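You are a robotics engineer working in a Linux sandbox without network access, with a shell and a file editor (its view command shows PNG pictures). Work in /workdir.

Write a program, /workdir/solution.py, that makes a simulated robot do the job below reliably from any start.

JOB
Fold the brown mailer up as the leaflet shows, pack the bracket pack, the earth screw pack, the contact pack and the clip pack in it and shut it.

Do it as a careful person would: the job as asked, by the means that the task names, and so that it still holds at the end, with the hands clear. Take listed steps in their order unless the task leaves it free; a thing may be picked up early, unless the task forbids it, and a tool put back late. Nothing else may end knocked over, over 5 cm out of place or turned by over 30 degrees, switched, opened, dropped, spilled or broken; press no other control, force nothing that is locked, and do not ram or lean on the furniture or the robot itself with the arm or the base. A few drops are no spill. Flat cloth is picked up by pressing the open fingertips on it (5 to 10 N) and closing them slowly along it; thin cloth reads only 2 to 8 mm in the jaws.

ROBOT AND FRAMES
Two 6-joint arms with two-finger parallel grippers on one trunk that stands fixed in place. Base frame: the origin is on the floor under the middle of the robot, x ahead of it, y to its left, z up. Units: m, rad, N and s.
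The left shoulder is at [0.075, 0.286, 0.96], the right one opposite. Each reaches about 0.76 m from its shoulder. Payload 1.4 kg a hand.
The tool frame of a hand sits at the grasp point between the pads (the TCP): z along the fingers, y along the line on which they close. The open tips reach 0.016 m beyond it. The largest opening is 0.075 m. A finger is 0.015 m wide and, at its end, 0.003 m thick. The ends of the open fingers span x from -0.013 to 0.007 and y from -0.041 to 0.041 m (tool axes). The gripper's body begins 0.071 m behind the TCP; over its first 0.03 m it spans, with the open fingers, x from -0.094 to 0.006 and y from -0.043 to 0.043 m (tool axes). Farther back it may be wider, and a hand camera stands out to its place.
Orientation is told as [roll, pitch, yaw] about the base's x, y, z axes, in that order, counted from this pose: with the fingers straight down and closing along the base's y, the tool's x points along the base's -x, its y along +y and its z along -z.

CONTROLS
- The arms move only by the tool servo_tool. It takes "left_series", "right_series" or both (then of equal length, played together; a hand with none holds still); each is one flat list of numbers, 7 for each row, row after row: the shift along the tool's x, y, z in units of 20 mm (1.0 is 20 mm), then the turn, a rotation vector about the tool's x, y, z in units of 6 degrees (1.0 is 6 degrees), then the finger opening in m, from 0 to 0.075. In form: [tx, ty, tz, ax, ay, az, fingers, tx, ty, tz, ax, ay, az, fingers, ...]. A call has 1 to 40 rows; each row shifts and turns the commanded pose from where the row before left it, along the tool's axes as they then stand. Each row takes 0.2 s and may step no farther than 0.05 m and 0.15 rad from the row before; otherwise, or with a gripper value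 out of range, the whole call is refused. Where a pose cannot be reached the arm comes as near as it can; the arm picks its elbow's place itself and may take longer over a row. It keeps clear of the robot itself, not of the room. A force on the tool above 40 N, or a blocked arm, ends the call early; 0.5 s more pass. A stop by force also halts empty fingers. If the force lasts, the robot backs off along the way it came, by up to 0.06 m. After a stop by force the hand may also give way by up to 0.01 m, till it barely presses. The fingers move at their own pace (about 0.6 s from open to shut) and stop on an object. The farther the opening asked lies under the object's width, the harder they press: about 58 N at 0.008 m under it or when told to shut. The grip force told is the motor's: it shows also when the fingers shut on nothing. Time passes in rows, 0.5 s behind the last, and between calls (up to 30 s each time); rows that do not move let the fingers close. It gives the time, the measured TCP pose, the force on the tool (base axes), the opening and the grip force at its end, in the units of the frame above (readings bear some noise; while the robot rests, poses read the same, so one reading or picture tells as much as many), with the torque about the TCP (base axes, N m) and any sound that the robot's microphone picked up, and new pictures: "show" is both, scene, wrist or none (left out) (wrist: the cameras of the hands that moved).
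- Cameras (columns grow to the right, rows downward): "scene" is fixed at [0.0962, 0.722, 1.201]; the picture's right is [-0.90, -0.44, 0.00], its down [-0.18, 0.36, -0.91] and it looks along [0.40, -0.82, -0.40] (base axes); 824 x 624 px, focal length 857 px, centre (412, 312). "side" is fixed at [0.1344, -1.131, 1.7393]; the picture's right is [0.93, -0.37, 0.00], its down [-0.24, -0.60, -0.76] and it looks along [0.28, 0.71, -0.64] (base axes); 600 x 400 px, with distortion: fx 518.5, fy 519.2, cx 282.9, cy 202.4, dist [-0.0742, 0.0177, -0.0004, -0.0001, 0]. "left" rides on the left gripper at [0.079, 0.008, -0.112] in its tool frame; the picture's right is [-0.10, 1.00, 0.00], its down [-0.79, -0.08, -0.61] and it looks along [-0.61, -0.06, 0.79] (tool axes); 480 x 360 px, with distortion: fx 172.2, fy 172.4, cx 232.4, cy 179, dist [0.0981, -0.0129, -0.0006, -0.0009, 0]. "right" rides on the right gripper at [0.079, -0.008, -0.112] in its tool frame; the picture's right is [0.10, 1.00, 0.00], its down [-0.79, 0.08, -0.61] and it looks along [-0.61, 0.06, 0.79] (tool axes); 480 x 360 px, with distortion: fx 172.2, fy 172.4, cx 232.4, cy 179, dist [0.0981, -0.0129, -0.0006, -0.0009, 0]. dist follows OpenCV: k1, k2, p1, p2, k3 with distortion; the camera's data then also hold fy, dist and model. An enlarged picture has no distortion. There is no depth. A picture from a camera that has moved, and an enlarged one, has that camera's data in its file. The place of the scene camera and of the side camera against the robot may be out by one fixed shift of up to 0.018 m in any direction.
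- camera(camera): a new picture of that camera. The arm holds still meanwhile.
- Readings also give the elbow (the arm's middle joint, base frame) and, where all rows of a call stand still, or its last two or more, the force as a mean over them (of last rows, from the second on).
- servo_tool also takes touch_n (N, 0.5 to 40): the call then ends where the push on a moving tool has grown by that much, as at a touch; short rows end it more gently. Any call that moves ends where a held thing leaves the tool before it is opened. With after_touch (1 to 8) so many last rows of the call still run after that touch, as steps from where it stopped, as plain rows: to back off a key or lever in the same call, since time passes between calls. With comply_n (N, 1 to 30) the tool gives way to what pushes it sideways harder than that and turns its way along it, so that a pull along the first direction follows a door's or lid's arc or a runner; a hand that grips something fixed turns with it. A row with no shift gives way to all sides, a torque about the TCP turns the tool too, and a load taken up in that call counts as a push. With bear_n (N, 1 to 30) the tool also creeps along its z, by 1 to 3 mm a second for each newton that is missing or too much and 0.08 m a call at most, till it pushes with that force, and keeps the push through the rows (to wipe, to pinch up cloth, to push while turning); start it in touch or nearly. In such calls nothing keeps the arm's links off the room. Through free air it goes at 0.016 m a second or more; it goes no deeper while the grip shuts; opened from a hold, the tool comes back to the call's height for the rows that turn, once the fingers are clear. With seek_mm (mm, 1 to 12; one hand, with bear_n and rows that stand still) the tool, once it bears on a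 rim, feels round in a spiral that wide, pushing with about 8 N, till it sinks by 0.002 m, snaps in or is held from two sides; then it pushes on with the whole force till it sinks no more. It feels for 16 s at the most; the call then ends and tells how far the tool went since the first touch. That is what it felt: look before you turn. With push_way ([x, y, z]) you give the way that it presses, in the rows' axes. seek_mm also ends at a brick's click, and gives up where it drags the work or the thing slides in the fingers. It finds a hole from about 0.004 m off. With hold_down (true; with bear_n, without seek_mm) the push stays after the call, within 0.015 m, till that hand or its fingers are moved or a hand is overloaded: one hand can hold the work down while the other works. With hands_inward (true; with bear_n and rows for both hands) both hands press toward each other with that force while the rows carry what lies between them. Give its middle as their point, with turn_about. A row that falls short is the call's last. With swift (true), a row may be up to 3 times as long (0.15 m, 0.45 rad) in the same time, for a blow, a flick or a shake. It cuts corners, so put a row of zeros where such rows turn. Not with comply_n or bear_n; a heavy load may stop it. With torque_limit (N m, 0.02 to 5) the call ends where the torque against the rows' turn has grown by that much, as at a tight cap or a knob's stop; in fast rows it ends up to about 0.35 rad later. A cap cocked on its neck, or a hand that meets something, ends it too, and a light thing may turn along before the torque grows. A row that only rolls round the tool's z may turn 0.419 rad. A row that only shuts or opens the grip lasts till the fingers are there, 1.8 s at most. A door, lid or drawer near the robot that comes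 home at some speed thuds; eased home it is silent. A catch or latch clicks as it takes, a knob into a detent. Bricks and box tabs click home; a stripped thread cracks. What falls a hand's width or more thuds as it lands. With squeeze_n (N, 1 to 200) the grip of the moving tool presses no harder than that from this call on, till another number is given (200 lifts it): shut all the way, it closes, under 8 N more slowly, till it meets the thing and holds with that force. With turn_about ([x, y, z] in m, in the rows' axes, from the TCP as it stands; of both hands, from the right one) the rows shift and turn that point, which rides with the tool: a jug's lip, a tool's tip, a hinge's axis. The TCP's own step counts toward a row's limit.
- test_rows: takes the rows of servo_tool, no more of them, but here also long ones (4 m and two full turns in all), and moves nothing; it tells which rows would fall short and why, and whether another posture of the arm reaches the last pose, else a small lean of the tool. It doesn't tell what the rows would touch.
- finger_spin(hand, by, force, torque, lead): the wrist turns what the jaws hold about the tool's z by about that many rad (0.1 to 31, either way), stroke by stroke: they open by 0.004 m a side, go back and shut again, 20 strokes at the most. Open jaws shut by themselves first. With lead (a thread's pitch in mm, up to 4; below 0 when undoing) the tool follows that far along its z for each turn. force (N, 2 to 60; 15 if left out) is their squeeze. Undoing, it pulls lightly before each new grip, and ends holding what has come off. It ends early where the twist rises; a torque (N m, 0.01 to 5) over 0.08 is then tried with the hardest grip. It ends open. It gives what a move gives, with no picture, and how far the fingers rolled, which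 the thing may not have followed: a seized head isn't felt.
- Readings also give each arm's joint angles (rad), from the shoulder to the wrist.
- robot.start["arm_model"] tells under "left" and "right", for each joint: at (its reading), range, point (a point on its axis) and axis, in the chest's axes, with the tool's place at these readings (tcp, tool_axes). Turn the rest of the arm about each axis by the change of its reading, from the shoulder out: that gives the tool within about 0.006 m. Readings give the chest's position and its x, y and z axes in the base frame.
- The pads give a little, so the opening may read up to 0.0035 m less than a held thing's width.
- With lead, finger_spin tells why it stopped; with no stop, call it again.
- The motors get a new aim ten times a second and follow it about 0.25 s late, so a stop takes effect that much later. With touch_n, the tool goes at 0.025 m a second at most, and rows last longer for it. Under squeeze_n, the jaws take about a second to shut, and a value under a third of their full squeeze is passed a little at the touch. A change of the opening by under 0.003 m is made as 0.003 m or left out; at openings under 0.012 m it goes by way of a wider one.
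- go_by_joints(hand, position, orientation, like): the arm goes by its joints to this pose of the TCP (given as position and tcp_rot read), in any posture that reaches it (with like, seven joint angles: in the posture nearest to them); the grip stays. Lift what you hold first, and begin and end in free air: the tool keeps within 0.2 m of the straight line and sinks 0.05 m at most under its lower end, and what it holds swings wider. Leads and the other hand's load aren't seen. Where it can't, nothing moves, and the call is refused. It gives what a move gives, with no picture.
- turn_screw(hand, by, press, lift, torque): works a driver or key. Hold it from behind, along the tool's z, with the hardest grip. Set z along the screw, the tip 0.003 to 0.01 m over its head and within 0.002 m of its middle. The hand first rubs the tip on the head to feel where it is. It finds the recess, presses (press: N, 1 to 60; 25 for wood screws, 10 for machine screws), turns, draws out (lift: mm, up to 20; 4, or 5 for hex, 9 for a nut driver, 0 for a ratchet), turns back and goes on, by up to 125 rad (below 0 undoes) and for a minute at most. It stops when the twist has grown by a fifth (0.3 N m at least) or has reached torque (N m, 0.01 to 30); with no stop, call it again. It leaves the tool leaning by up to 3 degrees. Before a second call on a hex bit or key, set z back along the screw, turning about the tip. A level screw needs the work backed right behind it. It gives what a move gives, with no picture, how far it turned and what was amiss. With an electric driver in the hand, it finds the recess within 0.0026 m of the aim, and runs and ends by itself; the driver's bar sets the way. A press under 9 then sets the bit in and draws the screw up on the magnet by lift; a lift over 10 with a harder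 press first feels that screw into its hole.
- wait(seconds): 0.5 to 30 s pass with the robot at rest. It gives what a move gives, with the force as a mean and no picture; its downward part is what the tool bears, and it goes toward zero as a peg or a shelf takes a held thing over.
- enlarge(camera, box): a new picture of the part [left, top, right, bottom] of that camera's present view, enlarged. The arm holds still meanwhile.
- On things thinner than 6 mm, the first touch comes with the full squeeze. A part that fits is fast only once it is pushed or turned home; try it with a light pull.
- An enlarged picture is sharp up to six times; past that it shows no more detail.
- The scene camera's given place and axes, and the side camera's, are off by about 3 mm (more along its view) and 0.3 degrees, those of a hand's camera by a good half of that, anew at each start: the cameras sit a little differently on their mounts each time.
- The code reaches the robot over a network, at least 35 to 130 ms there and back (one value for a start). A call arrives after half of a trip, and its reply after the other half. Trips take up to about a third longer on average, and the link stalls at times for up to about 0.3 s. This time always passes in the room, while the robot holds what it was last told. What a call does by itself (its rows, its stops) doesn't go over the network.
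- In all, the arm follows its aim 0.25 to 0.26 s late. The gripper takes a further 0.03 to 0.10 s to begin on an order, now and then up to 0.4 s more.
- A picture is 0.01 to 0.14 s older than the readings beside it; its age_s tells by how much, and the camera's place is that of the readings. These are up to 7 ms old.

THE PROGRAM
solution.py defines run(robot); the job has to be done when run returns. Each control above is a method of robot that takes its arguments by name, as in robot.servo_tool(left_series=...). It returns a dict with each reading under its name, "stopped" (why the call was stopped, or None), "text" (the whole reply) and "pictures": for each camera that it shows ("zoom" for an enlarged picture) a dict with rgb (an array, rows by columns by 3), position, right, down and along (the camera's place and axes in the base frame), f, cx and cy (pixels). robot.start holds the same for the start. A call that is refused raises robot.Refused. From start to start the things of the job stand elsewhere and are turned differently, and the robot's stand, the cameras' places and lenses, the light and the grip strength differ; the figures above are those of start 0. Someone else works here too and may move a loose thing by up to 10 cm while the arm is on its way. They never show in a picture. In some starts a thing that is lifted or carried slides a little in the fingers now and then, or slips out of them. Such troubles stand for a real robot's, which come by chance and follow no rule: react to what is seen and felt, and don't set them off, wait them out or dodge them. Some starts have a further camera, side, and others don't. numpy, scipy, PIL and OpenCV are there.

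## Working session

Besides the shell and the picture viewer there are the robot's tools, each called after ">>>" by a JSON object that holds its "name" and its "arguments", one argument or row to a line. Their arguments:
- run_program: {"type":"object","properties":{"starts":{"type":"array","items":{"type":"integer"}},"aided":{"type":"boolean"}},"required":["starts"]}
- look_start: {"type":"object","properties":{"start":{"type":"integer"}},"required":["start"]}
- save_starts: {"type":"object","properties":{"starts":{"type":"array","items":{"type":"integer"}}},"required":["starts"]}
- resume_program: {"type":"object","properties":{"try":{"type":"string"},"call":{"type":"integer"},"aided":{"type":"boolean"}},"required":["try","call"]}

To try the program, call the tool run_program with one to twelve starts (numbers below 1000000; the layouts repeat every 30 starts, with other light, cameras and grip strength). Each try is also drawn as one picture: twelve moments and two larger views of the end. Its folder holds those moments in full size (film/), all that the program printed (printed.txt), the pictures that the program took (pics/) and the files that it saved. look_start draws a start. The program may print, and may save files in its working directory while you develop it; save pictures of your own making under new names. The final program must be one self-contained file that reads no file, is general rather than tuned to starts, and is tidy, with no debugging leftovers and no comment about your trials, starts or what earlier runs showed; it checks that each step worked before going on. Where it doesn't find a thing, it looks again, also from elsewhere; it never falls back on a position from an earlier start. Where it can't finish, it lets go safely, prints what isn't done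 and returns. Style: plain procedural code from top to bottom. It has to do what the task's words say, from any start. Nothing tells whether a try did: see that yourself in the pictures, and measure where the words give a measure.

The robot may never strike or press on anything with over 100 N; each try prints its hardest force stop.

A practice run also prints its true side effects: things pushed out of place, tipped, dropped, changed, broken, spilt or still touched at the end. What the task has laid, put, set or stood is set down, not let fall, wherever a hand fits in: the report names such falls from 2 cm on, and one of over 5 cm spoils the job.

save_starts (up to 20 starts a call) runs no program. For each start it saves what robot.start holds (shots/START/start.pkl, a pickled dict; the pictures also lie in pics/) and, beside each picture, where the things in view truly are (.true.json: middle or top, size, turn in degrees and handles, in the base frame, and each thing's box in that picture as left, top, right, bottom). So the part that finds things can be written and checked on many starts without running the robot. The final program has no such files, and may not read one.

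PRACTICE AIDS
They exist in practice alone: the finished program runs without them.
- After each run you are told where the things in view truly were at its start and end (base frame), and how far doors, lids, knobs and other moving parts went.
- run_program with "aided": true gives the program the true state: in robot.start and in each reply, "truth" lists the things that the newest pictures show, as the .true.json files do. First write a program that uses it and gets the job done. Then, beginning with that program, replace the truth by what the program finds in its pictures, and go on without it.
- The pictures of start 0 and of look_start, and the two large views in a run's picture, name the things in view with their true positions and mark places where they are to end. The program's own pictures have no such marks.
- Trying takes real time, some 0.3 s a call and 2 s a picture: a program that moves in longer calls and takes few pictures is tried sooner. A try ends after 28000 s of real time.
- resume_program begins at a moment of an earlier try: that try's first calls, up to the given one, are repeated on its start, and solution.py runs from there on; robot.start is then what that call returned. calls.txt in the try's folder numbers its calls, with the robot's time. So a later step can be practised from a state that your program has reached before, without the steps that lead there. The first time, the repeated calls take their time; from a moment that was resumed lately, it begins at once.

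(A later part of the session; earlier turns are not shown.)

View /tmp/l.png

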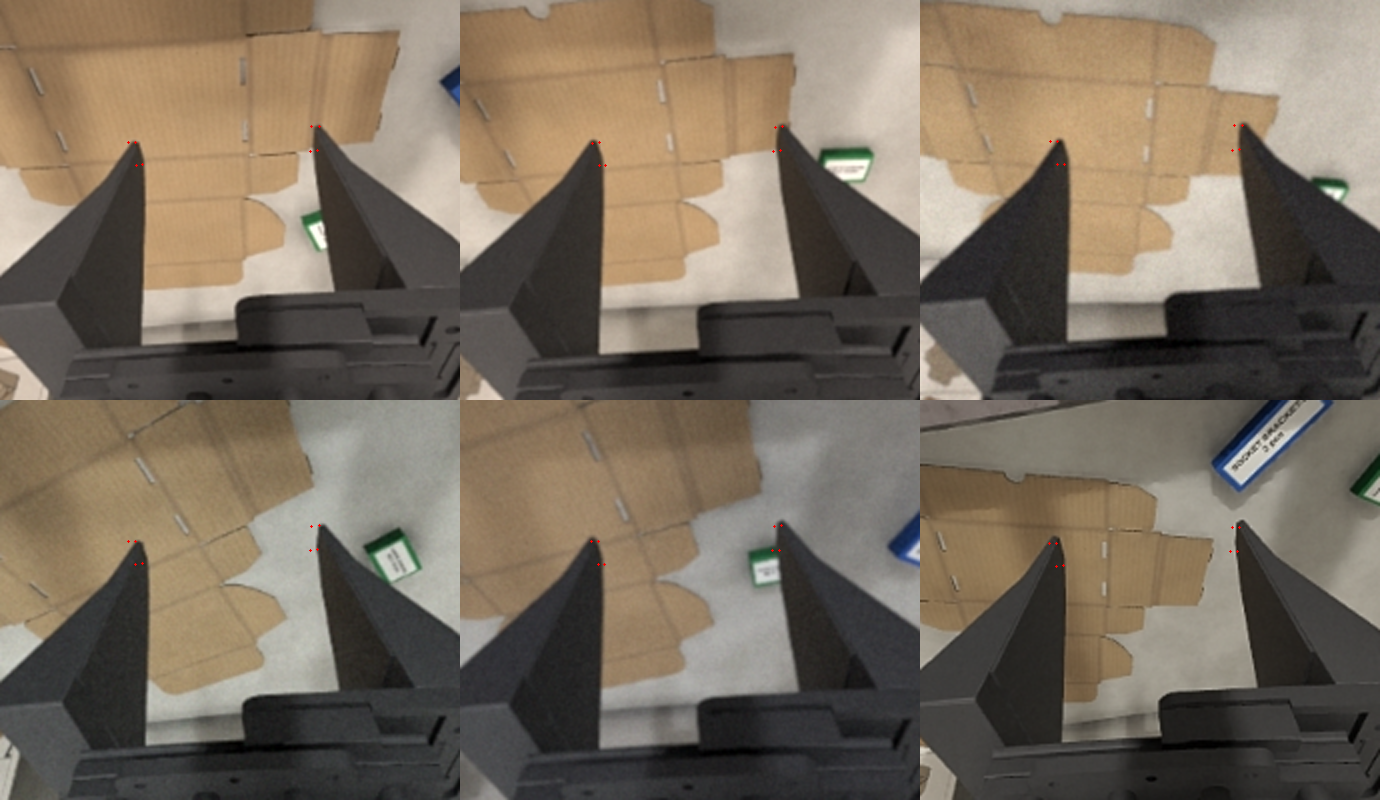

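```bash
cd /workdir; ls -la dev; wc -l dev/*.py
```

```text
total 128
drwxr-xr-x 2 agent agent  4096 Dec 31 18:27 .
drwxr-xr-x 7 agent agent  4096 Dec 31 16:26 ..
-rw-r--r-- 1 agent agent  2280 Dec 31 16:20 base.py
-rw-r--r-- 1 agent agent  8636 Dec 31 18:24 ctl.py
-rw-r--r-- 1 agent agent   841 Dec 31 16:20 e1.py
-rw-r--r-- 1 agent agent   470 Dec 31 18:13 e10.py
-rw-r--r-- 1 agent agent   149 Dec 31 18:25 e11.py
-rw-r--r-- 1 agent agent  1749 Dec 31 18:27 e12.py
-rw-r--r-- 1 agent agent  1173 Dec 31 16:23 e2.py
-rw-r--r-- 1 agent agent  1245 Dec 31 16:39 e3.py
-rw-r--r-- 1 agent agent  1124 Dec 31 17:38 e4.py
-rw-r--r-- 1 agent agent  1332 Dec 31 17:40 e5.py
-rw-r--r-- 1 agent agent  1307 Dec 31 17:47 e6.py
-rw-r--r-- 1 agent agent   984 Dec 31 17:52 e7.py
-rw-r--r-- 1 agent agent  2218 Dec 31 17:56 e8.py
-rw-r--r-- 1 agent agent   546 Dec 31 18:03 e9.py
-rw-r--r-- 1 agent agent  2303 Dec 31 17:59 geo.py
-rw-r--r-- 1 agent agent  1549 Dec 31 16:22 kin.py
-rw-r--r-- 1 agent agent   102 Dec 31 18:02 lib.py
-rw-r--r-- 1 agent agent   398 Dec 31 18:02 mk.py
-rw-r--r-- 1 agent agent   298 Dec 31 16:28 mont.py
-rw-r--r-- 1 agent agent  5812 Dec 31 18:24 mv.py
-rw-r--r-- 1 agent agent 12657 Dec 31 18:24 osim.py
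-rw-r--r-- 1 agent agent  1456 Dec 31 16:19 rect.py
-rw-r--r-- 1 agent agent  5465 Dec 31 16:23 vis0.py
   50 dev/base.py
  163 dev/ctl.py
   17 dev/e1.py
   11 dev/e10.py
    5 dev/e11.py
   29 dev/e12.py
   23 dev/e2.py
   26 dev/e3.py
   24 dev/e4.py
   30 dev/e5.py
   33 dev/e6.py
   19 dev/e7.py
   36 dev/e8.py
   11 dev/e9.py
   39 dev/geo.py
   35 dev/kin.py
    2 dev/lib.py
    7 dev/mk.py
    7 dev/mont.py
   91 dev/mv.py
  170 dev/osim.py
   28 dev/rect.py
   87 dev/vis0.py
  943 total
```

```bash
cd /workdir/dev; cat base.py kin.py vis0.py
```

```text
import numpy as np, cv2, pickle, os
from scipy.spatial.transform import Rotation as Rot
np.set_printoptions(precision=4, suppress=True, linewidth=160)
DOWN = np.diag([-1.0, 1.0, -1.0])
G = {}
def rx(a): return Rot.from_euler('x', a, degrees=True).as_matrix()
def ry(a): return Rot.from_euler('y', a, degrees=True).as_matrix()
def rz(a): return Rot.from_euler('z', a, degrees=True).as_matrix()
def logr(R): return Rot.from_matrix(R).as_rotvec()
def expr(v): return Rot.from_rotvec(v).as_matrix()
def read(h, r=None):
    r = r or G['last']
    return np.array(r[h+'_position'], float), Rot.from_euler('xyz', r[h+'_tcp_rot']).as_matrix() @ DOWN
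def begin(robot):
    G['robot'] = robot; G['last'] = dict(robot.start); G['log'] = [robot.start]
    for h in ('left', 'right'):
        G[h] = list(read(h)) + [robot.start[h+'_gripper_width']]
def call(name, **k):
    r = getattr(G['robot'], name)(**k)
    G['last'].update(r); G['log'].append(r)
    return r
def rows_for(h, path):
    p, R, w = G[h]; out = []
    for q, Q, w in path:
        out += list(R.T @ (q - p) / 0.02) + list(logr(R.T @ Q) / np.radians(6)) + [w]
        p, R = q, Q
    return [float(x) for x in out]
def line(a, b, step=0.03, turn=0.12, n=1):
    v = logr(a[1].T @ b[1])
    n = max(n, int(np.ceil(max(np.linalg.norm(b[0]-a[0])/step, np.linalg.norm(v)/turn))))
    return [(a[0]+(b[0]-a[0])*i/n, a[1] @ expr(v*i/n), b[2]) for i in range(1, n+1)]
def play(paths, **k):
    n = max(len(p) for p in paths.values())
    paths = {h: p + [p[-1]]*(n-len(p)) for h, p in paths.items()}
    for i in range(0, n, 40):
        r = call('servo_tool', **{h+'_series': rows_for(h, p[i:i+40]) for h, p in paths.items()}, **k)
        for h, p in paths.items(): G[h] = list(p[i:i+40][-1])
        if r['stopped']:
            print('STOPPED', r['stopped'])
            for h in paths: G[h][:2] = read(h)
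            break
    return r
def go(h, p, R=None, w=None, step=0.03, turn=0.12, **k):
    b = (np.array(p, float), G[h][1] if R is None else R, G[h][2] if w is None else w)
    return play({h: line(G[h], b, step, turn)}, **k)
def err(h):
    p, R = read(h)
    return np.round(np.r_[(p-G[h][0])*1000, np.degrees(logr(R @ G[h][1].T))], 1)
def dump():
    pickle.dump((G['log'], G.get('extra')), open('log.pkl', 'wb'))
JOINTS = [0, 1, 3, 4, 5, 6]
ARM = {}
def load_arms(start):
    chest = np.array(start['chest position'])
    for h in ('left', 'right'):
        m = start['arm_model'][h]
        axis = np.array(m['axis'])[JOINTS]
        u, _, v = np.linalg.svd(np.array(m['tool_axes']).T)
        ARM[h] = dict(at=np.array(m['at'])[JOINTS], range=np.array(m['range'])[JOINTS],
                      point=np.array(m['point'])[JOINTS] + chest, axis=axis / np.linalg.norm(axis, axis=1)[:, None],
                      tcp=np.array(m['tcp']) + chest, R=u @ v)
def expr(v):
    return cv2.Rodrigues(np.asarray(v, float))[0]
def fk(h, q, more=False):
    a = ARM[h]; R = np.eye(3); t = np.zeros(3); ax = []; pt = []
    for w, c, d in zip(a['axis'], a['point'], q - a['at']):
        ax.append(R @ w); pt.append(R @ c + t)
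        Q = expr(w * d); t = t + R @ (c - Q @ c); R = R @ Q
    p = R @ a['tcp'] + t
    if more:
        ax, pt = np.array(ax), np.array(pt)
        return p, R @ a['R'], np.vstack([np.cross(ax, p - pt).T, ax.T]), pt
    return p, R @ a['R']
def ik(h, p, R, q):
    q = np.array(q, float); lo, hi = ARM[h]['range'].T
    for _ in range(60):
        p0, R0, J, _ = fk(h, q, True)
        e = np.r_[p - p0, 0.2 * logr(R @ R0.T)]
        if np.linalg.norm(e) < 2e-5: break
        J[3:] *= 0.2
        d = np.linalg.solve(J.T @ J + 1e-5 * np.eye(6), J.T @ e)
        q = np.clip(q + d / max(1, np.abs(d).max() / 0.3), lo, hi)
    return q, np.linalg.norm(e)
def joints(h, r=None):
    return np.array((r or G['last'])[h + '_joint angles'])[JOINTS]
TABLE = 0.740
HALF = [(-124.6, 0), (-124.6, 100), (-122.8, 100), (-121, 134), (-107.5, 156.8), (-69, 156.8), (-65.5, 153), (-63.5, 153), (-63.5, 166.3), (-59.5, 166.3), (-56, 233.5),
        (56, 233.5), (59.5, 166.3), (63.5, 166.3), (63.5, 153), (65.5, 153), (69, 156.8), (107.5, 156.8), (121, 134), (122.8, 100), (127, 96), (131, 106), (141, 120), (158, 133.5), (180, 146),
        (220.5, 146), (238.5, 93), (245, 92.3), (245, 87), (282, 87), (293, 84), (301, 76), (304, 65), (304, 0)]
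FLAT = np.array(HALF + [(x, -y) for x, y in HALF[::-1]]) / 1000
def cam_pose(pic):
    u, _, v = np.linalg.svd(np.array([pic['right'], pic['down'], pic['along']]).T)
    return np.array(pic['position'], float), u @ v
def pixels(pic, P):
    z = np.maximum(P[..., 2], 1e-3)
    x, y = P[..., 0] / z, P[..., 1] / z
    if pic.get('dist') is not None:
        k1, k2, p1, p2, k3 = pic['dist']
        r = x * x + y * y; s = np.minimum(r, 3.5); g = 1 + k1 * s + k2 * s * s + k3 * s ** 3
        x, y = x * g + 2 * p1 * x * y + p2 * (s + 2 * x * x), y * g + p1 * (s + 2 * y * y) + 2 * p2 * x * y
    return np.stack([pic['f'] * x + pic['cx'] - OFF, pic.get('fy', pic['f']) * y + pic['cy'] - OFF], -1)
OFF = 0.5
def sample(img, uv):
    uv = uv.astype(np.float32)
    sh = uv.shape[:-1]; uv = uv.reshape(-1, sh[-1], 2)
    return cv2.remap(img, uv[..., 0], uv[..., 1], cv2.INTER_LINEAR, borderValue=(np.nan,)*3).reshape(sh + img.shape[2:])
def balanced(pic):
    im = pic['rgb'].astype(np.float32)
    f = im[::3, ::3].reshape(-1, 3); s = f.sum(1) + 1
    warm = (f[:, 0] - f[:, 2]) / s
    ok = (s > np.percentile(s, 55)) & (f.max(1) < 250)
    lo = np.percentile(warm[ok], 8)
    ok &= (warm < lo + 0.04)
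    return im / np.median(f[ok], 0)
def along(poly, gap):
    P, T = [], []
    for a, b in zip(poly, np.roll(poly, -1, 0)):
        if n > 0.008:
            k = max(1, int((n - 0.004) / gap))
            for s in (np.arange(k) + 0.5) / k * (n - 0.004) + 0.002:
                P.append(a + (b - a) * s / n); T.append((b - a) / n)
    return np.array(P), np.array(T)
def fit_flat(pic, B, dbg=None, coarse=True):
    """true camera pose given blank pose B=(p,R)"""
    im = balanced(pic); lum = im.mean(2); c = im[..., 0] - im[..., 2]
    soft = np.where(lum < 0.33, 0, np.clip((c / (lum + .05) - 0.2) / 0.1, -1, 1)).astype(np.float32)
    p, R = cam_pose(pic)
    W = lambda xy, z=0.003: np.c_[xy, np.full(len(xy), z)] @ B[1].T + B[0]
    if coarse:
        g = np.mgrid[-.16:.34:.012, -.27:.27:.012].reshape(2, -1).T
        d = np.array([cv2.pointPolygonTest(FLAT.astype(np.float32), tuple(map(float, x)), True) for x in g])
        k = np.abs(d) < 0.04; g = W(g[k]); lab = np.sign(d[k])
        for st, n in ((2, 4), (0.7, 2)):
            c3 = np.radians(np.mgrid[-n:n+1, -n:n+1, -n:n+1].reshape(3, -1).T * st)
            Rs = R @ Rot.from_rotvec(c3).as_matrix()
            sc = np.nan_to_num(sample(soft, pixels(pic, (g - p) @ Rs))) @ lab
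            R = Rs[np.argmax(sc)]
    P, T = along(FLAT, 0.003); N = np.c_[-T[:, 1], T[:, 0]]
    Pw, Tw, Nw = W(P), W(P + T * 1e-3), W(P + N * 1e-3)
    k = pic['f'] / 172 if pic['f']<400 else 1
    for rng in (10, 6, 4, 3, 3):
        uv = pixels(pic, (Pw - p) @ R); t = pixels(pic, (Tw - p) @ R) - uv; o = pixels(pic, (Nw - p) @ R) - uv
        n = np.c_[-t[:, 1], t[:, 0]]; n /= np.linalg.norm(n, axis=1)[:, None] + 1e-9; n *= np.sign((n * o).sum(1))[:, None]
        s = np.arange(-rng - 3, rng + 3.1, 0.5)
        pr = sample(c, uv[:, None] + s[None, :, None] * n[:, None]); L = sample(lum, uv[:, None] + s[None, :, None] * n[:, None])
        gr = np.nan_to_num(pr[:, :-4] - pr[:, 4:]); gr[:, :4] = 0; gr[:, -4:] = 0
        j = gr.argmax(1); i = np.arange(len(j)); j = np.clip(j, 4, gr.shape[1] - 5)
        wv = np.maximum(gr[i[:, None], j[:, None] + np.arange(-3, 4)] - 0.3 * gr[i, j][:, None], 0) + 1e-9
        off = s[j + 2] + (wv * np.arange(-3, 4)).sum(1) / wv.sum(1) * 0.5
        far = sample(lum, (uv + (off + 8)[:, None] * n)[None])[0]
        ok = (gr[i, j] > 0.08) & (far > 0.4) & np.isfinite(pr).all(1) & (((Pw - p) @ R)[:, 2] > 0.03)
        tgt = uv + off[:, None] * n
        for _ in range(4):
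            f = lambda x: ((pixels(pic, (Pw[ok] - p - x[:3]) @ (R @ expr(x[3:]))) - tgt[ok]) * n[ok]).sum(1)
            r = f(np.zeros(6)); J = np.array([(f(e * 1e-5) - r) / 1e-5 for e in np.eye(6)]).T
            w = 1 / (1 + (r / (rng / 5)) ** 2) ** 2
            H = J.T @ (J * w[:, None]) + np.eye(6) * 1e3
            x = -np.linalg.solve(H, J.T @ (w * r)); p = p + x[:3]; R = R @ expr(x[3:])
    if dbg is not None: dbg.update(uv=uv, ok=ok, r=r, P=P, N=N, scale=(n*o).sum(1))
    return p, R, np.median(np.abs(r)), ok.sum(), H
def blank_truth(r):
    T = {t['name']: t for t in r['truth']}
    m = T['brown mailer']; a = np.radians(m['yaw'] + 90)
    A, Bv = [], []
    for n, xy in dict([('left inner wall', (0, 204.1)), ('right inner wall', (0, -204.1)), ('left wall top', (0, 169.8)), ('right wall top', (0, -169.8))]).items():
        t = T.get('brown mailer ' + n)
        if t and abs(t['now']) < 1 and abs(T.get('brown mailer '+n.split()[0]+' outer wall',{'now':9})['now'])<1: A.append(xy); Bv.append(t['centre'][:2])
    A = np.array(A)
    if len(A) and np.ptp(A[:, 1]) > 300:
        d = (np.array(Bv) - np.mean(Bv, 0)).T @ (A[:, 1] - A[:, 1].mean()); a = np.arctan2(d[1], d[0]) - np.pi / 2
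    return np.array([*m['centre'][:2], TABLE]), rz(np.degrees(a))
```

```bash
cd /workdir/dev; cat ctl.py mv.py mk.py e11.py e12.py
```

```text
BAND = np.array([7, 25, 16, 24, 22, 17]) * 1e-3
PLAY = np.radians([0.4, 0, 0, 0, 0.3, 0.3])
def init_ctl():
    for h in ARM:
        a = ARM[h]; a.update(cmd=read(h), q=joints(h), s=np.zeros(6), bias=np.zeros(6), load=np.zeros(6), off=np.zeros(6), w=min(0.075, G['last'][h + '_gripper_width']), F=np.zeros(4), qm=joints(h))
        a['qm'] = motor(h)
def motor(h, r=None):
    return ik(h, *read(h, r), joints(h, r))[0]
def slack(h, s):
    return ARM[h]['off'] - PLAY * s
def where(h):
    return fk(h, motor(h) + slack(h, ARM[h]['s']))
def aim(h):
    return fk(h, ARM[h]['q'])
def send(paths, **k):
    n = max(len(p) for p in paths.values())
    paths = {h: p + [p[-1]] * (n - len(p)) for h, p in paths.items()}
    rows = {h: [] for h in paths}; cmd = {h: [] for h in paths}
    prev = {h: ARM[h]['cmd'] for h in paths}
    for i in range(n):
        m = 1
        for h in paths:
            p, R, w = paths[h][i]
            m = max(m, int(np.ceil(max(np.linalg.norm(p - prev[h][0]) / 0.048, np.linalg.norm(logr(prev[h][1].T @ R)) / 0.145))))
        for h in paths:
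            for p, R, w in line(prev[h], paths[h][i], 1, 9, m):
                rows[h].append([*(prev[h][1].T @ (p - prev[h][0]) / 0.02), *(logr(prev[h][1].T @ R) / np.radians(6)), w]); prev[h] = (p, R); cmd[h].append((p, R))
    n = len(rows[h])
    for i in range(0, n, 40):
        r = call('servo_tool', **{h + '_series': [float(x) for row in rows[h][i:i + 40] for x in row] for h in paths}, **k)
        bad = [l for l in r['text'].split('\n') if 'out of reach' in l or 'short by' in l]
        for h in paths: ARM[h]['cmd'] = cmd[h][i:i + 40][-1]
        r['cmd'] = {h: ARM[h]['cmd'] for h in ARM}
        if r['stopped'] or bad:
            print('  STOP', r['stopped'], bad)
            for h in paths:
                a = ARM[h]; q = motor(h); a['cmd'] = fk(h, q + BAND * a['s']); a['q'] = q + slack(h, a['s']); a['qm'] = q
            break
    return r
KP = np.array([80, 80, 80, 10, 10, 10.])
def command(h):
    a = ARM[h]; a['qm'] = a['q'] - slack(h, a['s'])
    _, R, J, _ = fk(h, a['q'], True)
    tau = J.T @ np.r_[a['F'][:3], np.cross(R @ [-0.002, a['F'][3], 0.016], a['F'][:3])]
    return (*fk(h, a['qm'] + BAND * a['s'] + a['bias'] + a['load'] + tau / KP), a['w'])
def track(paths, **k):
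    out = {}
    for h, path in paths.items():
        a = ARM[h]; out[h] = []
        for p, R, w, F in path:
            q, e = ik(h, p, R, a['q'])
            if e > 1e-3: print('  IK short', h, p, round(e, 4), np.round(q, 2))
            a['s'] = np.clip(a['s'] + (q - a['q']) / 0.003, -1, 1); a['q'] = q; a['w'] = w; a['F'] = F
            out[h].append(command(h))
    return send(out, **k)
def through(h, pts, step=0.03, turn=0.12):
    cur = (*aim(h), ARM[h]['w'], ARM[h]['F']); out = []
    for b in pts:
        b = (np.array(b[0], float), cur[1] if len(b) < 2 or b[1] is None else b[1], cur[2] if len(b) < 3 else b[2], np.zeros(4) if len(b) < 4 else b[3])
        L = line(cur, b, step, turn, int(np.ceil(np.linalg.norm(b[3] - cur[3]) / 4 + 1e-9)))
        out += [(*x, cur[3] + (b[3] - cur[3]) * (i + 1) / len(L)) for i, x in enumerate(L)]; cur = b
    return out
def go(h, *pts, step=0.03, turn=0.12, **k):
    return track({h: through(h, pts, step, turn)}, **k)
def settle(h, tol=0.0012, n=3):
    a = ARM[h]
    for _ in range(n):
        if np.linalg.norm(where(h)[0] - aim(h)[0]) < tol: break
        e = a['q'] - slack(h, a['s']) - motor(h)
        for j in range(6):
            if abs(e[j]) > 0.002:
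                if e[j] * a['s'][j] > 0: a['bias'][j] += 0.7 * e[j] * (abs(a['s'][j]) > 0.9)
                else: a['bias'][j] += 0.4 * e[j]
                a['s'][j] = np.sign(e[j])
        send({h: [command(h)] * 2})
def miss(h):
    p, R = where(h); q, Q = aim(h)
    return np.round(np.r_[(p - q) * 1000, np.degrees(logr(R @ Q.T))], 1)
def calib(h, poses, B):
    from scipy.optimize import least_squares
    D = []
    for p, R in poses:
        go(h, (p, R, 0.075)); r = call('camera', camera=h); pic = r['pictures'][h]
        cp, cR, e, n, H = fit_flat(pic, B); t0, T0 = read(h); p0, R0 = cam_pose(pic)
        C = np.linalg.inv(H) * 0.3 + np.diag([5e-4] * 3 + [2e-3] * 3) ** 2
        D.append((motor(h), ARM[h]['s'].copy(), T0.T @ (p0 - t0), T0.T @ R0, cp, cR, np.linalg.cholesky(np.linalg.inv(C)).T))
    def f(x):
        o = []
        for q, s, mp, mR, cp, cR, L in D:
            t, T = fk(h, q + x[:6] - PLAY * s)
            o.append(L @ np.r_[t + T @ (mp + x[6:9]) - cp, logr(cR.T @ T @ mR @ expr(x[9:12]))])
        return np.r_[np.concatenate(o), x[:6] / 0.03, x[6:9] / 0.001, x[9:12] / 0.002]
    S = least_squares(f, np.zeros(12), loss='soft_l1', x_scale=0.01)
    a = ARM[h]; a['off'] = S.x[:6]; a['q'] = a['qm'] + slack(h, a['s'])
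    print(h, 'off', np.degrees(S.x[:6]).round(2), S.x[6:9] * 1000, 'rms', np.sqrt(np.mean(S.fun ** 2)))
def ang(r=None):
    T = {t['name'].replace('brown mailer ', ''): t for t in (r or G['last'])['truth']}
    m = T.get('brown mailer', {})
    return ' '.join(''.join(w[:1] if i < len(n.split()) - 1 else w[:2] for i, w in enumerate(n.split())) + '=%.0f' % t['now'] for n, t in sorted(T.items()) if 'now' in t and abs(t['now']) > G.get('min', 1.5)) + (' | %.0f %.0f %.0f a%.0f t%.0f' % (*(np.array(m['centre']) * 1000 - [0, 0, 741]), m['yaw'] + 90, m['tilt']) if m else '')
def P(x, y, z):
    return G['B'][0] + G['B'][1] @ np.array([x, y, z]) / 1000
def inbox(p):
    return np.round(G['B'][1].T @ (p - G['B'][0]) * 1000, 1)
def O(roll=0, pitch=0, yaw=0):
    return G['B'][1] @ rx(roll) @ ry(pitch) @ rz(yaw) @ DOWN
def tip(side, w):
    return np.array([-0.002, side * (w / 2 + 0.0015), 0.016])
def at(xyz, R, w, side=0, F=(0, 0, 0)):
    return P(*xyz) - R @ tip(side, w), R, w, np.r_[G['B'][1] @ np.array(F, float), tip(side, w)[1]]
def tipat(h, side=0):
    p, R = where(h)
    return inbox(p + R @ tip(side, ARM[h]['w']))
def hold(h, x, y, R, f=18, w=0):
    go(h, at((x, y, 90), R, w), at((x, y, 12), R, w)); settle(h, 0.002)
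    go(h, at((x, y, 0), R, w), step=0.004)
    ARM[h]['q'] = motor(h) + slack(h, ARM[h]['s'])
    go(h, (*aim(h), w, np.array([0, 0, -f, 0])))
def show(tag, h, side=0):
    p, R = where(h)
    print(tag, h[0], 'tip', inbox(p + R @ tip(side, G['last'][h + '_gripper_width'])), 'F', G['last'][h + '_contact_force'], 'w%.1f' % (1000 * G['last'][h + '_gripper_width']), ang())
def setup(robot, hands=('right','left')):
    begin(robot); load_arms(robot.start); init_ctl()
    G['B'] = B = blank_truth(robot.start)
    for h, g in (('right', -1), ('left', 1)):
        if h not in hands: continue
        o = 'left' if g < 0 else 'right'
        go(o, ([0.3, -g * 0.4, 0.98], DOWN))
        calib(h, [(P(-20, g * 60, 120), O(0, -10, -g * 30)), (P(0, g * 150, 100), O(-g * 25, 0, 0)), (P(-40, g * 30, 110), O(0, 0, -g * 80)), (P(60, g * 60, 110), O(0, -30, -g * 10))], B)
def retruth():
    m = [t for t in G['last']['truth'] if t['name'] == 'brown mailer'][0]
    G['B'] = np.array([*m['centre'][:2], TABLE]), rz(m['yaw'] + 90)
def tipat0(h,side,w):
    p,R=where(h); return inbox(p+R@tip(side,w))
def here(h):
    return (*aim(h), ARM[h]['w'], ARM[h]['F'])
def mark(name):
    import copy
    n = G.get('n0', 0) + len(G['log']) - 1
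    G.setdefault('marks', {})[name] = copy.deepcopy((n, ARM, {k: v for k, v in G.items() if k not in ('robot', 'log', 'last', 'marks', 'n0')}))
    pickle.dump(G['marks'], open('marks.pkl', 'wb')); print('MARK', name, n)
def restore(robot):
    import base64
    n, arm, g = pickle.loads(base64.b64decode(STATE))
    G.update(g, robot=robot, last=dict(robot.start), log=[robot.start], n0=n); ARM.update(arm)
    for a in ARM.values(): a.setdefault('load', np.zeros(6))
def follow(h, pts, limit=6, gain=0.8, step=0.015, turn=0.15, tag=None, f=0):
    a = ARM[h]
    for i, b in enumerate(pts):
        r = go(h, b, step=step, turn=turn)
        if r['stopped']: a['load'] *= 0; return False
        a['load'] += gain * (a['qm'] - motor(h))
        J = fk(h, a['q'], True)[2][:3]
        F = np.linalg.solve(J / KP @ J.T, J @ a['load'])
        a['load'] *= min(1, limit / (np.linalg.norm(F) + 1e-6))
        if tag and G.get('verbose', 1): show('%s%d e%s F%s' % (tag, i, miss(h)[:3].round(), F.round(1)), h, f)
    return True
def relax(h, pts, **k):
    a = ARM[h]; path = through(h, pts, **k); load = a['load'].copy(); out = []
    for i, (p, R, w, F) in enumerate(path):
        q, e = ik(h, p, R, a['q'])
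        a['s'] = np.clip(a['s'] + (q - a['q']) / 0.003, -1, 1); a['q'] = q; a['w'] = w; a['F'] = F; a['load'] = load * (1 - (i + 1) / len(path))
        out.append(command(h))
    return send({h: out})
SIDE = {'left': 1, 'right': -1}
def other(h): return 'left' if h == 'right' else 'right'
def spot(h, xyz, turn, w=0.0, finger=0, push=(0, 0, 0)):
    g = SIDE[h]; m = np.array([1, g, 1])
    R = O(g * turn[0], turn[1], g * turn[2]) if len(np.shape(turn)) == 1 else turn
    low = 0.006 * abs(R[2, 0]) + 0.0015 * abs(R[2, 1])
    t = tip(g * finger, w)
    return P(*(m * xyz)) + [0, 0, low] - R @ t, R, w, np.r_[G['B'][1] @ (m * push), t[1]]
def press(h, xy, turn, w=0.0, force=22, above=80):
    go(h, spot(h, (*xy, above), turn, w), spot(h, (*xy, 12), turn, w)); settle(h, 0.002)
    go(h, spot(h, (*xy, 1), turn, w), step=0.004)
    ARM[h]['q'] = motor(h) + slack(h, ARM[h]['s'])
    go(h, (*aim(h), w, np.array([0, 0, -force, 0])))
def let_go(h, back=0.06, up=0.0):
    p, R = aim(h); w = ARM[h]['w']
    go(h, (p, R, w), (p + [0, 0, 0.012], R, w), (p - back * R[:, 2] + [0, 0, 0.012 + up], R, w))
def arc(hinge, sign, angle, r, out=3):
    a = np.radians(angle)
    return hinge + sign * (r * np.cos(a) + out * np.sin(a)), 1.5 + r * np.sin(a) - out * np.cos(a)
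def park(h):
    go(h, ([0.33, SIDE[h] * 0.3, 0.95], DOWN))
def now(name):
    return ([t['now'] for t in G['last']['truth'] if t['name'] == 'brown mailer ' + name] + [np.nan])[0]

def normal(sign, angle, f):
    a = np.radians(angle)
    return np.array([-sign * f * np.sin(a), 0, f * np.cos(a)])

def pry(h, anchor, hinge, turn, outer, rolls, squeeze=16, down=24):
    w = 0.075; R0 = spot(h, (0, 0, 0), turn)[1]; f = -outer * SIDE[h]
    axis = np.cross(SIDE[h] * outer * R0[:, 1], [0, 0, 1]); axis /= np.linalg.norm(axis)
    def rolled(xy, a, z, w, f=0): return spot(h, (*xy, z), expr(axis * np.radians(a)) @ R0, w, -outer, (0, 0, -f))
    go(h, rolled(anchor, -3, 60, w), rolled(anchor, -3, 12, w)); settle(h)
    go(h, rolled(anchor, -3, 3, w), step=0.003)
    p, R, _, F = rolled(anchor, -3, 3, w, 16); F[3] *= 0.5
    go(h, (p, R, w, F))
    go(h, *[(p, R, 0, F)] * 5, squeeze_n=squeeze); show('squeeze', h, f)
    w2 = 0.061
    for a in rolls:
        p, R, _, F = rolled(hinge, a, 3, w2, down)
        go(h, (p, R, 0, F), turn=0.04); show(a, h, f)
    go(h, rolled(hinge, a, 3, w, down), rolled(hinge, a, 3, w, down), rolled(hinge, a, 3, w), rolled(hinge, a, 15, w), rolled(hinge, a / 2, 70, w), squeeze_n=200); show('pried', h)
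def pry_front(h):
    pry(h, (-52, 55), (-60, 55), (-20, 0, -90), -1, (10, 25, 42))
def front_wall(h):
    o = other(h); w = 0.04; y = 55; f = -SIDE[h]
    press(o, (18, 50), (-38, 0, 0), force=24); show('hold', o)
    def at(x, z, F=(0, 0, 0)): return spot(h, (x, y, z), (-20, -24, -90), w, -1, F)
    go(h, at(-138, 60), at(-132, 6)); settle(h)
    def under(a):
        x, z = arc(-61.5, -1, a, 63, 1.5); return at(x + 4, max(1, z - 13), normal(-1, a, min(3.3, (a - 12) / 8)))
    def on(a, f=3.8): return at(*arc(-61.5, -1, a, 51, 3), normal(-1, a, f))
    follow(h, [at(-127, 1)] + [under(a) for a in (14, 22, 32, 44, 56, 68)] + [on(a) for a in (82, 96, 110, 124, 138, 150, 162)], tag='s', f=f)
    for n in (5, 10, 20):
        go(h, on(172, n)); show('f%d' % n, h, f)
    relax(h, [on(a, 3.8 * (a - 75) / 100) for a in range(165, 74, -15)], step=0.02)
    go(h, at(-105, 90), spot(h, (-60, 200, 150), (-20, -24, -45), 0.075)); show('back', h)
    let_go(o, 0.1); show('done', o)
def back_wall(h, push=4.5):
    o = other(h); f = SIDE[h]
    def at(a, y, out, roll, F=(0, 0, 0), w=0.06):
        x, z = arc(61.5, 1, a, 198, out)
        R = G['B'][1] @ ry(-a) @ rx(SIDE[h] * roll) @ ry(np.interp(a, (0, 90, 150), (-42, 35, 20))) @ DOWN
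        p, R, _, F = spot(h, (x, y, z), R, w, 1, F)
        return p + (P(-np.sin(np.radians(a)), 0, np.cos(np.radians(a)) - 1) - P(0, 0, 0)) * 4, R, w, F
    go(h, spot(h, (100, 200, 150), (-10, -42, 0), 0.06), at(0, 97, -60, -8))
    press(o, (0, 35), (-35, 0, -90), 0.045, force=28, above=110); show('hold', o)
    go(h, at(0, 97, -8, -8)); settle(h)
    go(h, at(0, 97, 1.5, -8), at(0, 97, 1.5, -8, (0, 0, -2)), step=0.004); show('down', h, f)
    go(h, at(0, 88.5, 1.5, -8, (0, -push / 2, -2)), at(0, 88.5, 1.5, -8, (0, -push, 0)), step=0.003); show('push', h, f)
    def up(a, n): return at(a, 88.5, 1.5, -8, normal(1, a, n) + [0, -push, 0])
    for a in (3, 10, 20, 32):
        go(h, up(a, 1.2), step=0.008); show(a, h, f)
    go(h, up(16, 0.3), at(14, 100, 1.5, -8), at(10, 112, 10, -25), at(6, 105, 17, -40)); show('rest', h, f)
    def behind(a): return at(a, 62, np.interp(a, (6, 10, 90, 130), (17, 25, 22, 4)), np.interp(a, (6, 30, 80, 150), (-40, -48, -55, -115)), normal(1, a, 1.0), np.interp(a, (60, 110), (0.06, 0.03)))
    go(h, at(6, 75, 17, -40), behind(12), step=0.008); show('under', h, f)
    for a in (25, 45, 65, 88):
        go(h, behind(a), step=0.015); show(a, h, f)
    go(h, behind(65), behind(38)); let_go(o, 0.1)
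    go(o, spot(o, (0, 190, 130), (-15, 0, -90), 0.06)); show('free', h, f)
    press(o, (0, 190), (-15, 0, -90), 0.06, force=24, above=130); show('hold', o)
    follow(h, [behind(a) for a in (55, 75, 92, 108, 120, 130, 138, 145, 149)], limit=2, step=0.025, tag='s', f=f)
    mark('lid')
    let_go(o, 0.03, 0.05)
    turn = (-30, 0, -90)
    go(o, spot(o, (25, 120, 110), turn), spot(o, (18, 55, 50), turn)); settle(o)
    follow(o, [spot(o, (*np.insert(arc(61.5, 1, a, 52, 2), 1, 55),), turn, 0, 0, normal(1, a, n)) for a, n in ((148, 0), (156, 4), (164, 6), (170, 7))], limit=8, tag='p')
    for n in (10, 20):
        go(o, spot(o, (*np.insert(arc(61.5, 1, 174, 52, 2), 1, 55),), turn, 0, 0, normal(1, 174, n))); show('f%d' % n, o)
    relax(o, [spot(o, (18, 55, 45), turn)], step=0.008); go(o, spot(o, (25, 120, 110), turn), spot(o, (0, 250, 150), turn)); show('off', o)
    relax(h, [behind(a) for a in range(140, 59, -16)], step=0.025); go(h, at(60, 180, 22, -55), spot(h, (0, 250, 150), turn)); show('done', h)
import sys,pickle,base64,glob
s=''.join(open('/workdir/dev/'+f).read() for f in ('base.py','kin.py','vis0.py','ctl.py','mv.py',sys.argv[1]+'.py'))
if len(sys.argv)>2:
    d=glob.glob('/workdir/runs/%03d_*'%int(sys.argv[2]))[0]
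    m=pickle.load(open(d+'/marks.pkl','rb'))[sys.argv[3]]
    s+='\nSTATE=%r\n'%base64.b64encode(pickle.dumps(m)); print(d,m[0])
open('/workdir/solution.py','w').write(s)
def run(robot):
    restore(robot); G['min']=0.9
    pry_front('left'); retruth(); mark('b')
    front_wall('left'); retruth()
    mark('c'); dump()
def run(robot):
    begin(robot); load_arms(robot.start); init_ctl()
    G['B'] = B = blank_truth(robot.start)
    rng = np.random.default_rng(1); D = []
    for h, g in (('left', 1), ('right', -1)):
        go(other(h), ([0.3, -g * 0.4, 0.98], DOWN))
        n = 0
        while n < 12:
            xyz = np.array([rng.uniform(-120, 200), rng.uniform(-20, 200), rng.uniform(50, 130)])
            turn = (rng.uniform(-50, 5), rng.uniform(-40, 10), rng.uniform(-95, 10))
            b = spot(h, xyz, turn, 0.05)
            q, e = ik(h, b[0], b[1], ARM[h]['q'])
            cam = b[0] + b[1] @ [0.09, 0, -0.125]
            if e > 1e-4 or q[2] < 0.45 or abs(q[3]) > 1.45 or cam[0] < 0.23 or cam[2] < 0.83: continue
            n += 1
            for k in range(3):
                if k: b = (b[0] + rng.normal(size=3) * 0.008, b[1] @ expr(rng.normal(size=3) * 0.04), 0.05)
                r = go(h, b); d = dict(h=h, cmd=ARM[h]['cmd'], s=ARM[h]['s'].copy(), r={k: v for k, v in r.items() if k.startswith(h)})
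                if k < 2: d['pic'] = call('camera', camera=h)['pictures'][h]
                D.append(d)
        for xy, turn in (((0, 40), (-30, 0, 0)), ((-40, 60), (-20, -24, -90)), ((200, 60), (-10, -42, 0))):
            go(h, spot(h, (*xy, 60), turn, 0.05))
            press(h, xy, turn, 0.05, 3)
            for f in (3, 10, 20, 28, 10):
                r = go(h, (*aim(h), 0.05, np.array([0, 0, -f, 0])))
                D.append(dict(h=h, cmd=ARM[h]['cmd'], s=ARM[h]['s'].copy(), r={k: v for k, v in r.items() if k.startswith(h)}, pic=call('camera', camera=h)['pictures'][h], f=f, truth=G['last']['truth']))
            let_go(h)
        go(h, ([0.3, g * 0.4, 0.98], DOWN))
    pickle.dump((robot.start, D), open('cal.pkl', 'wb'))
```

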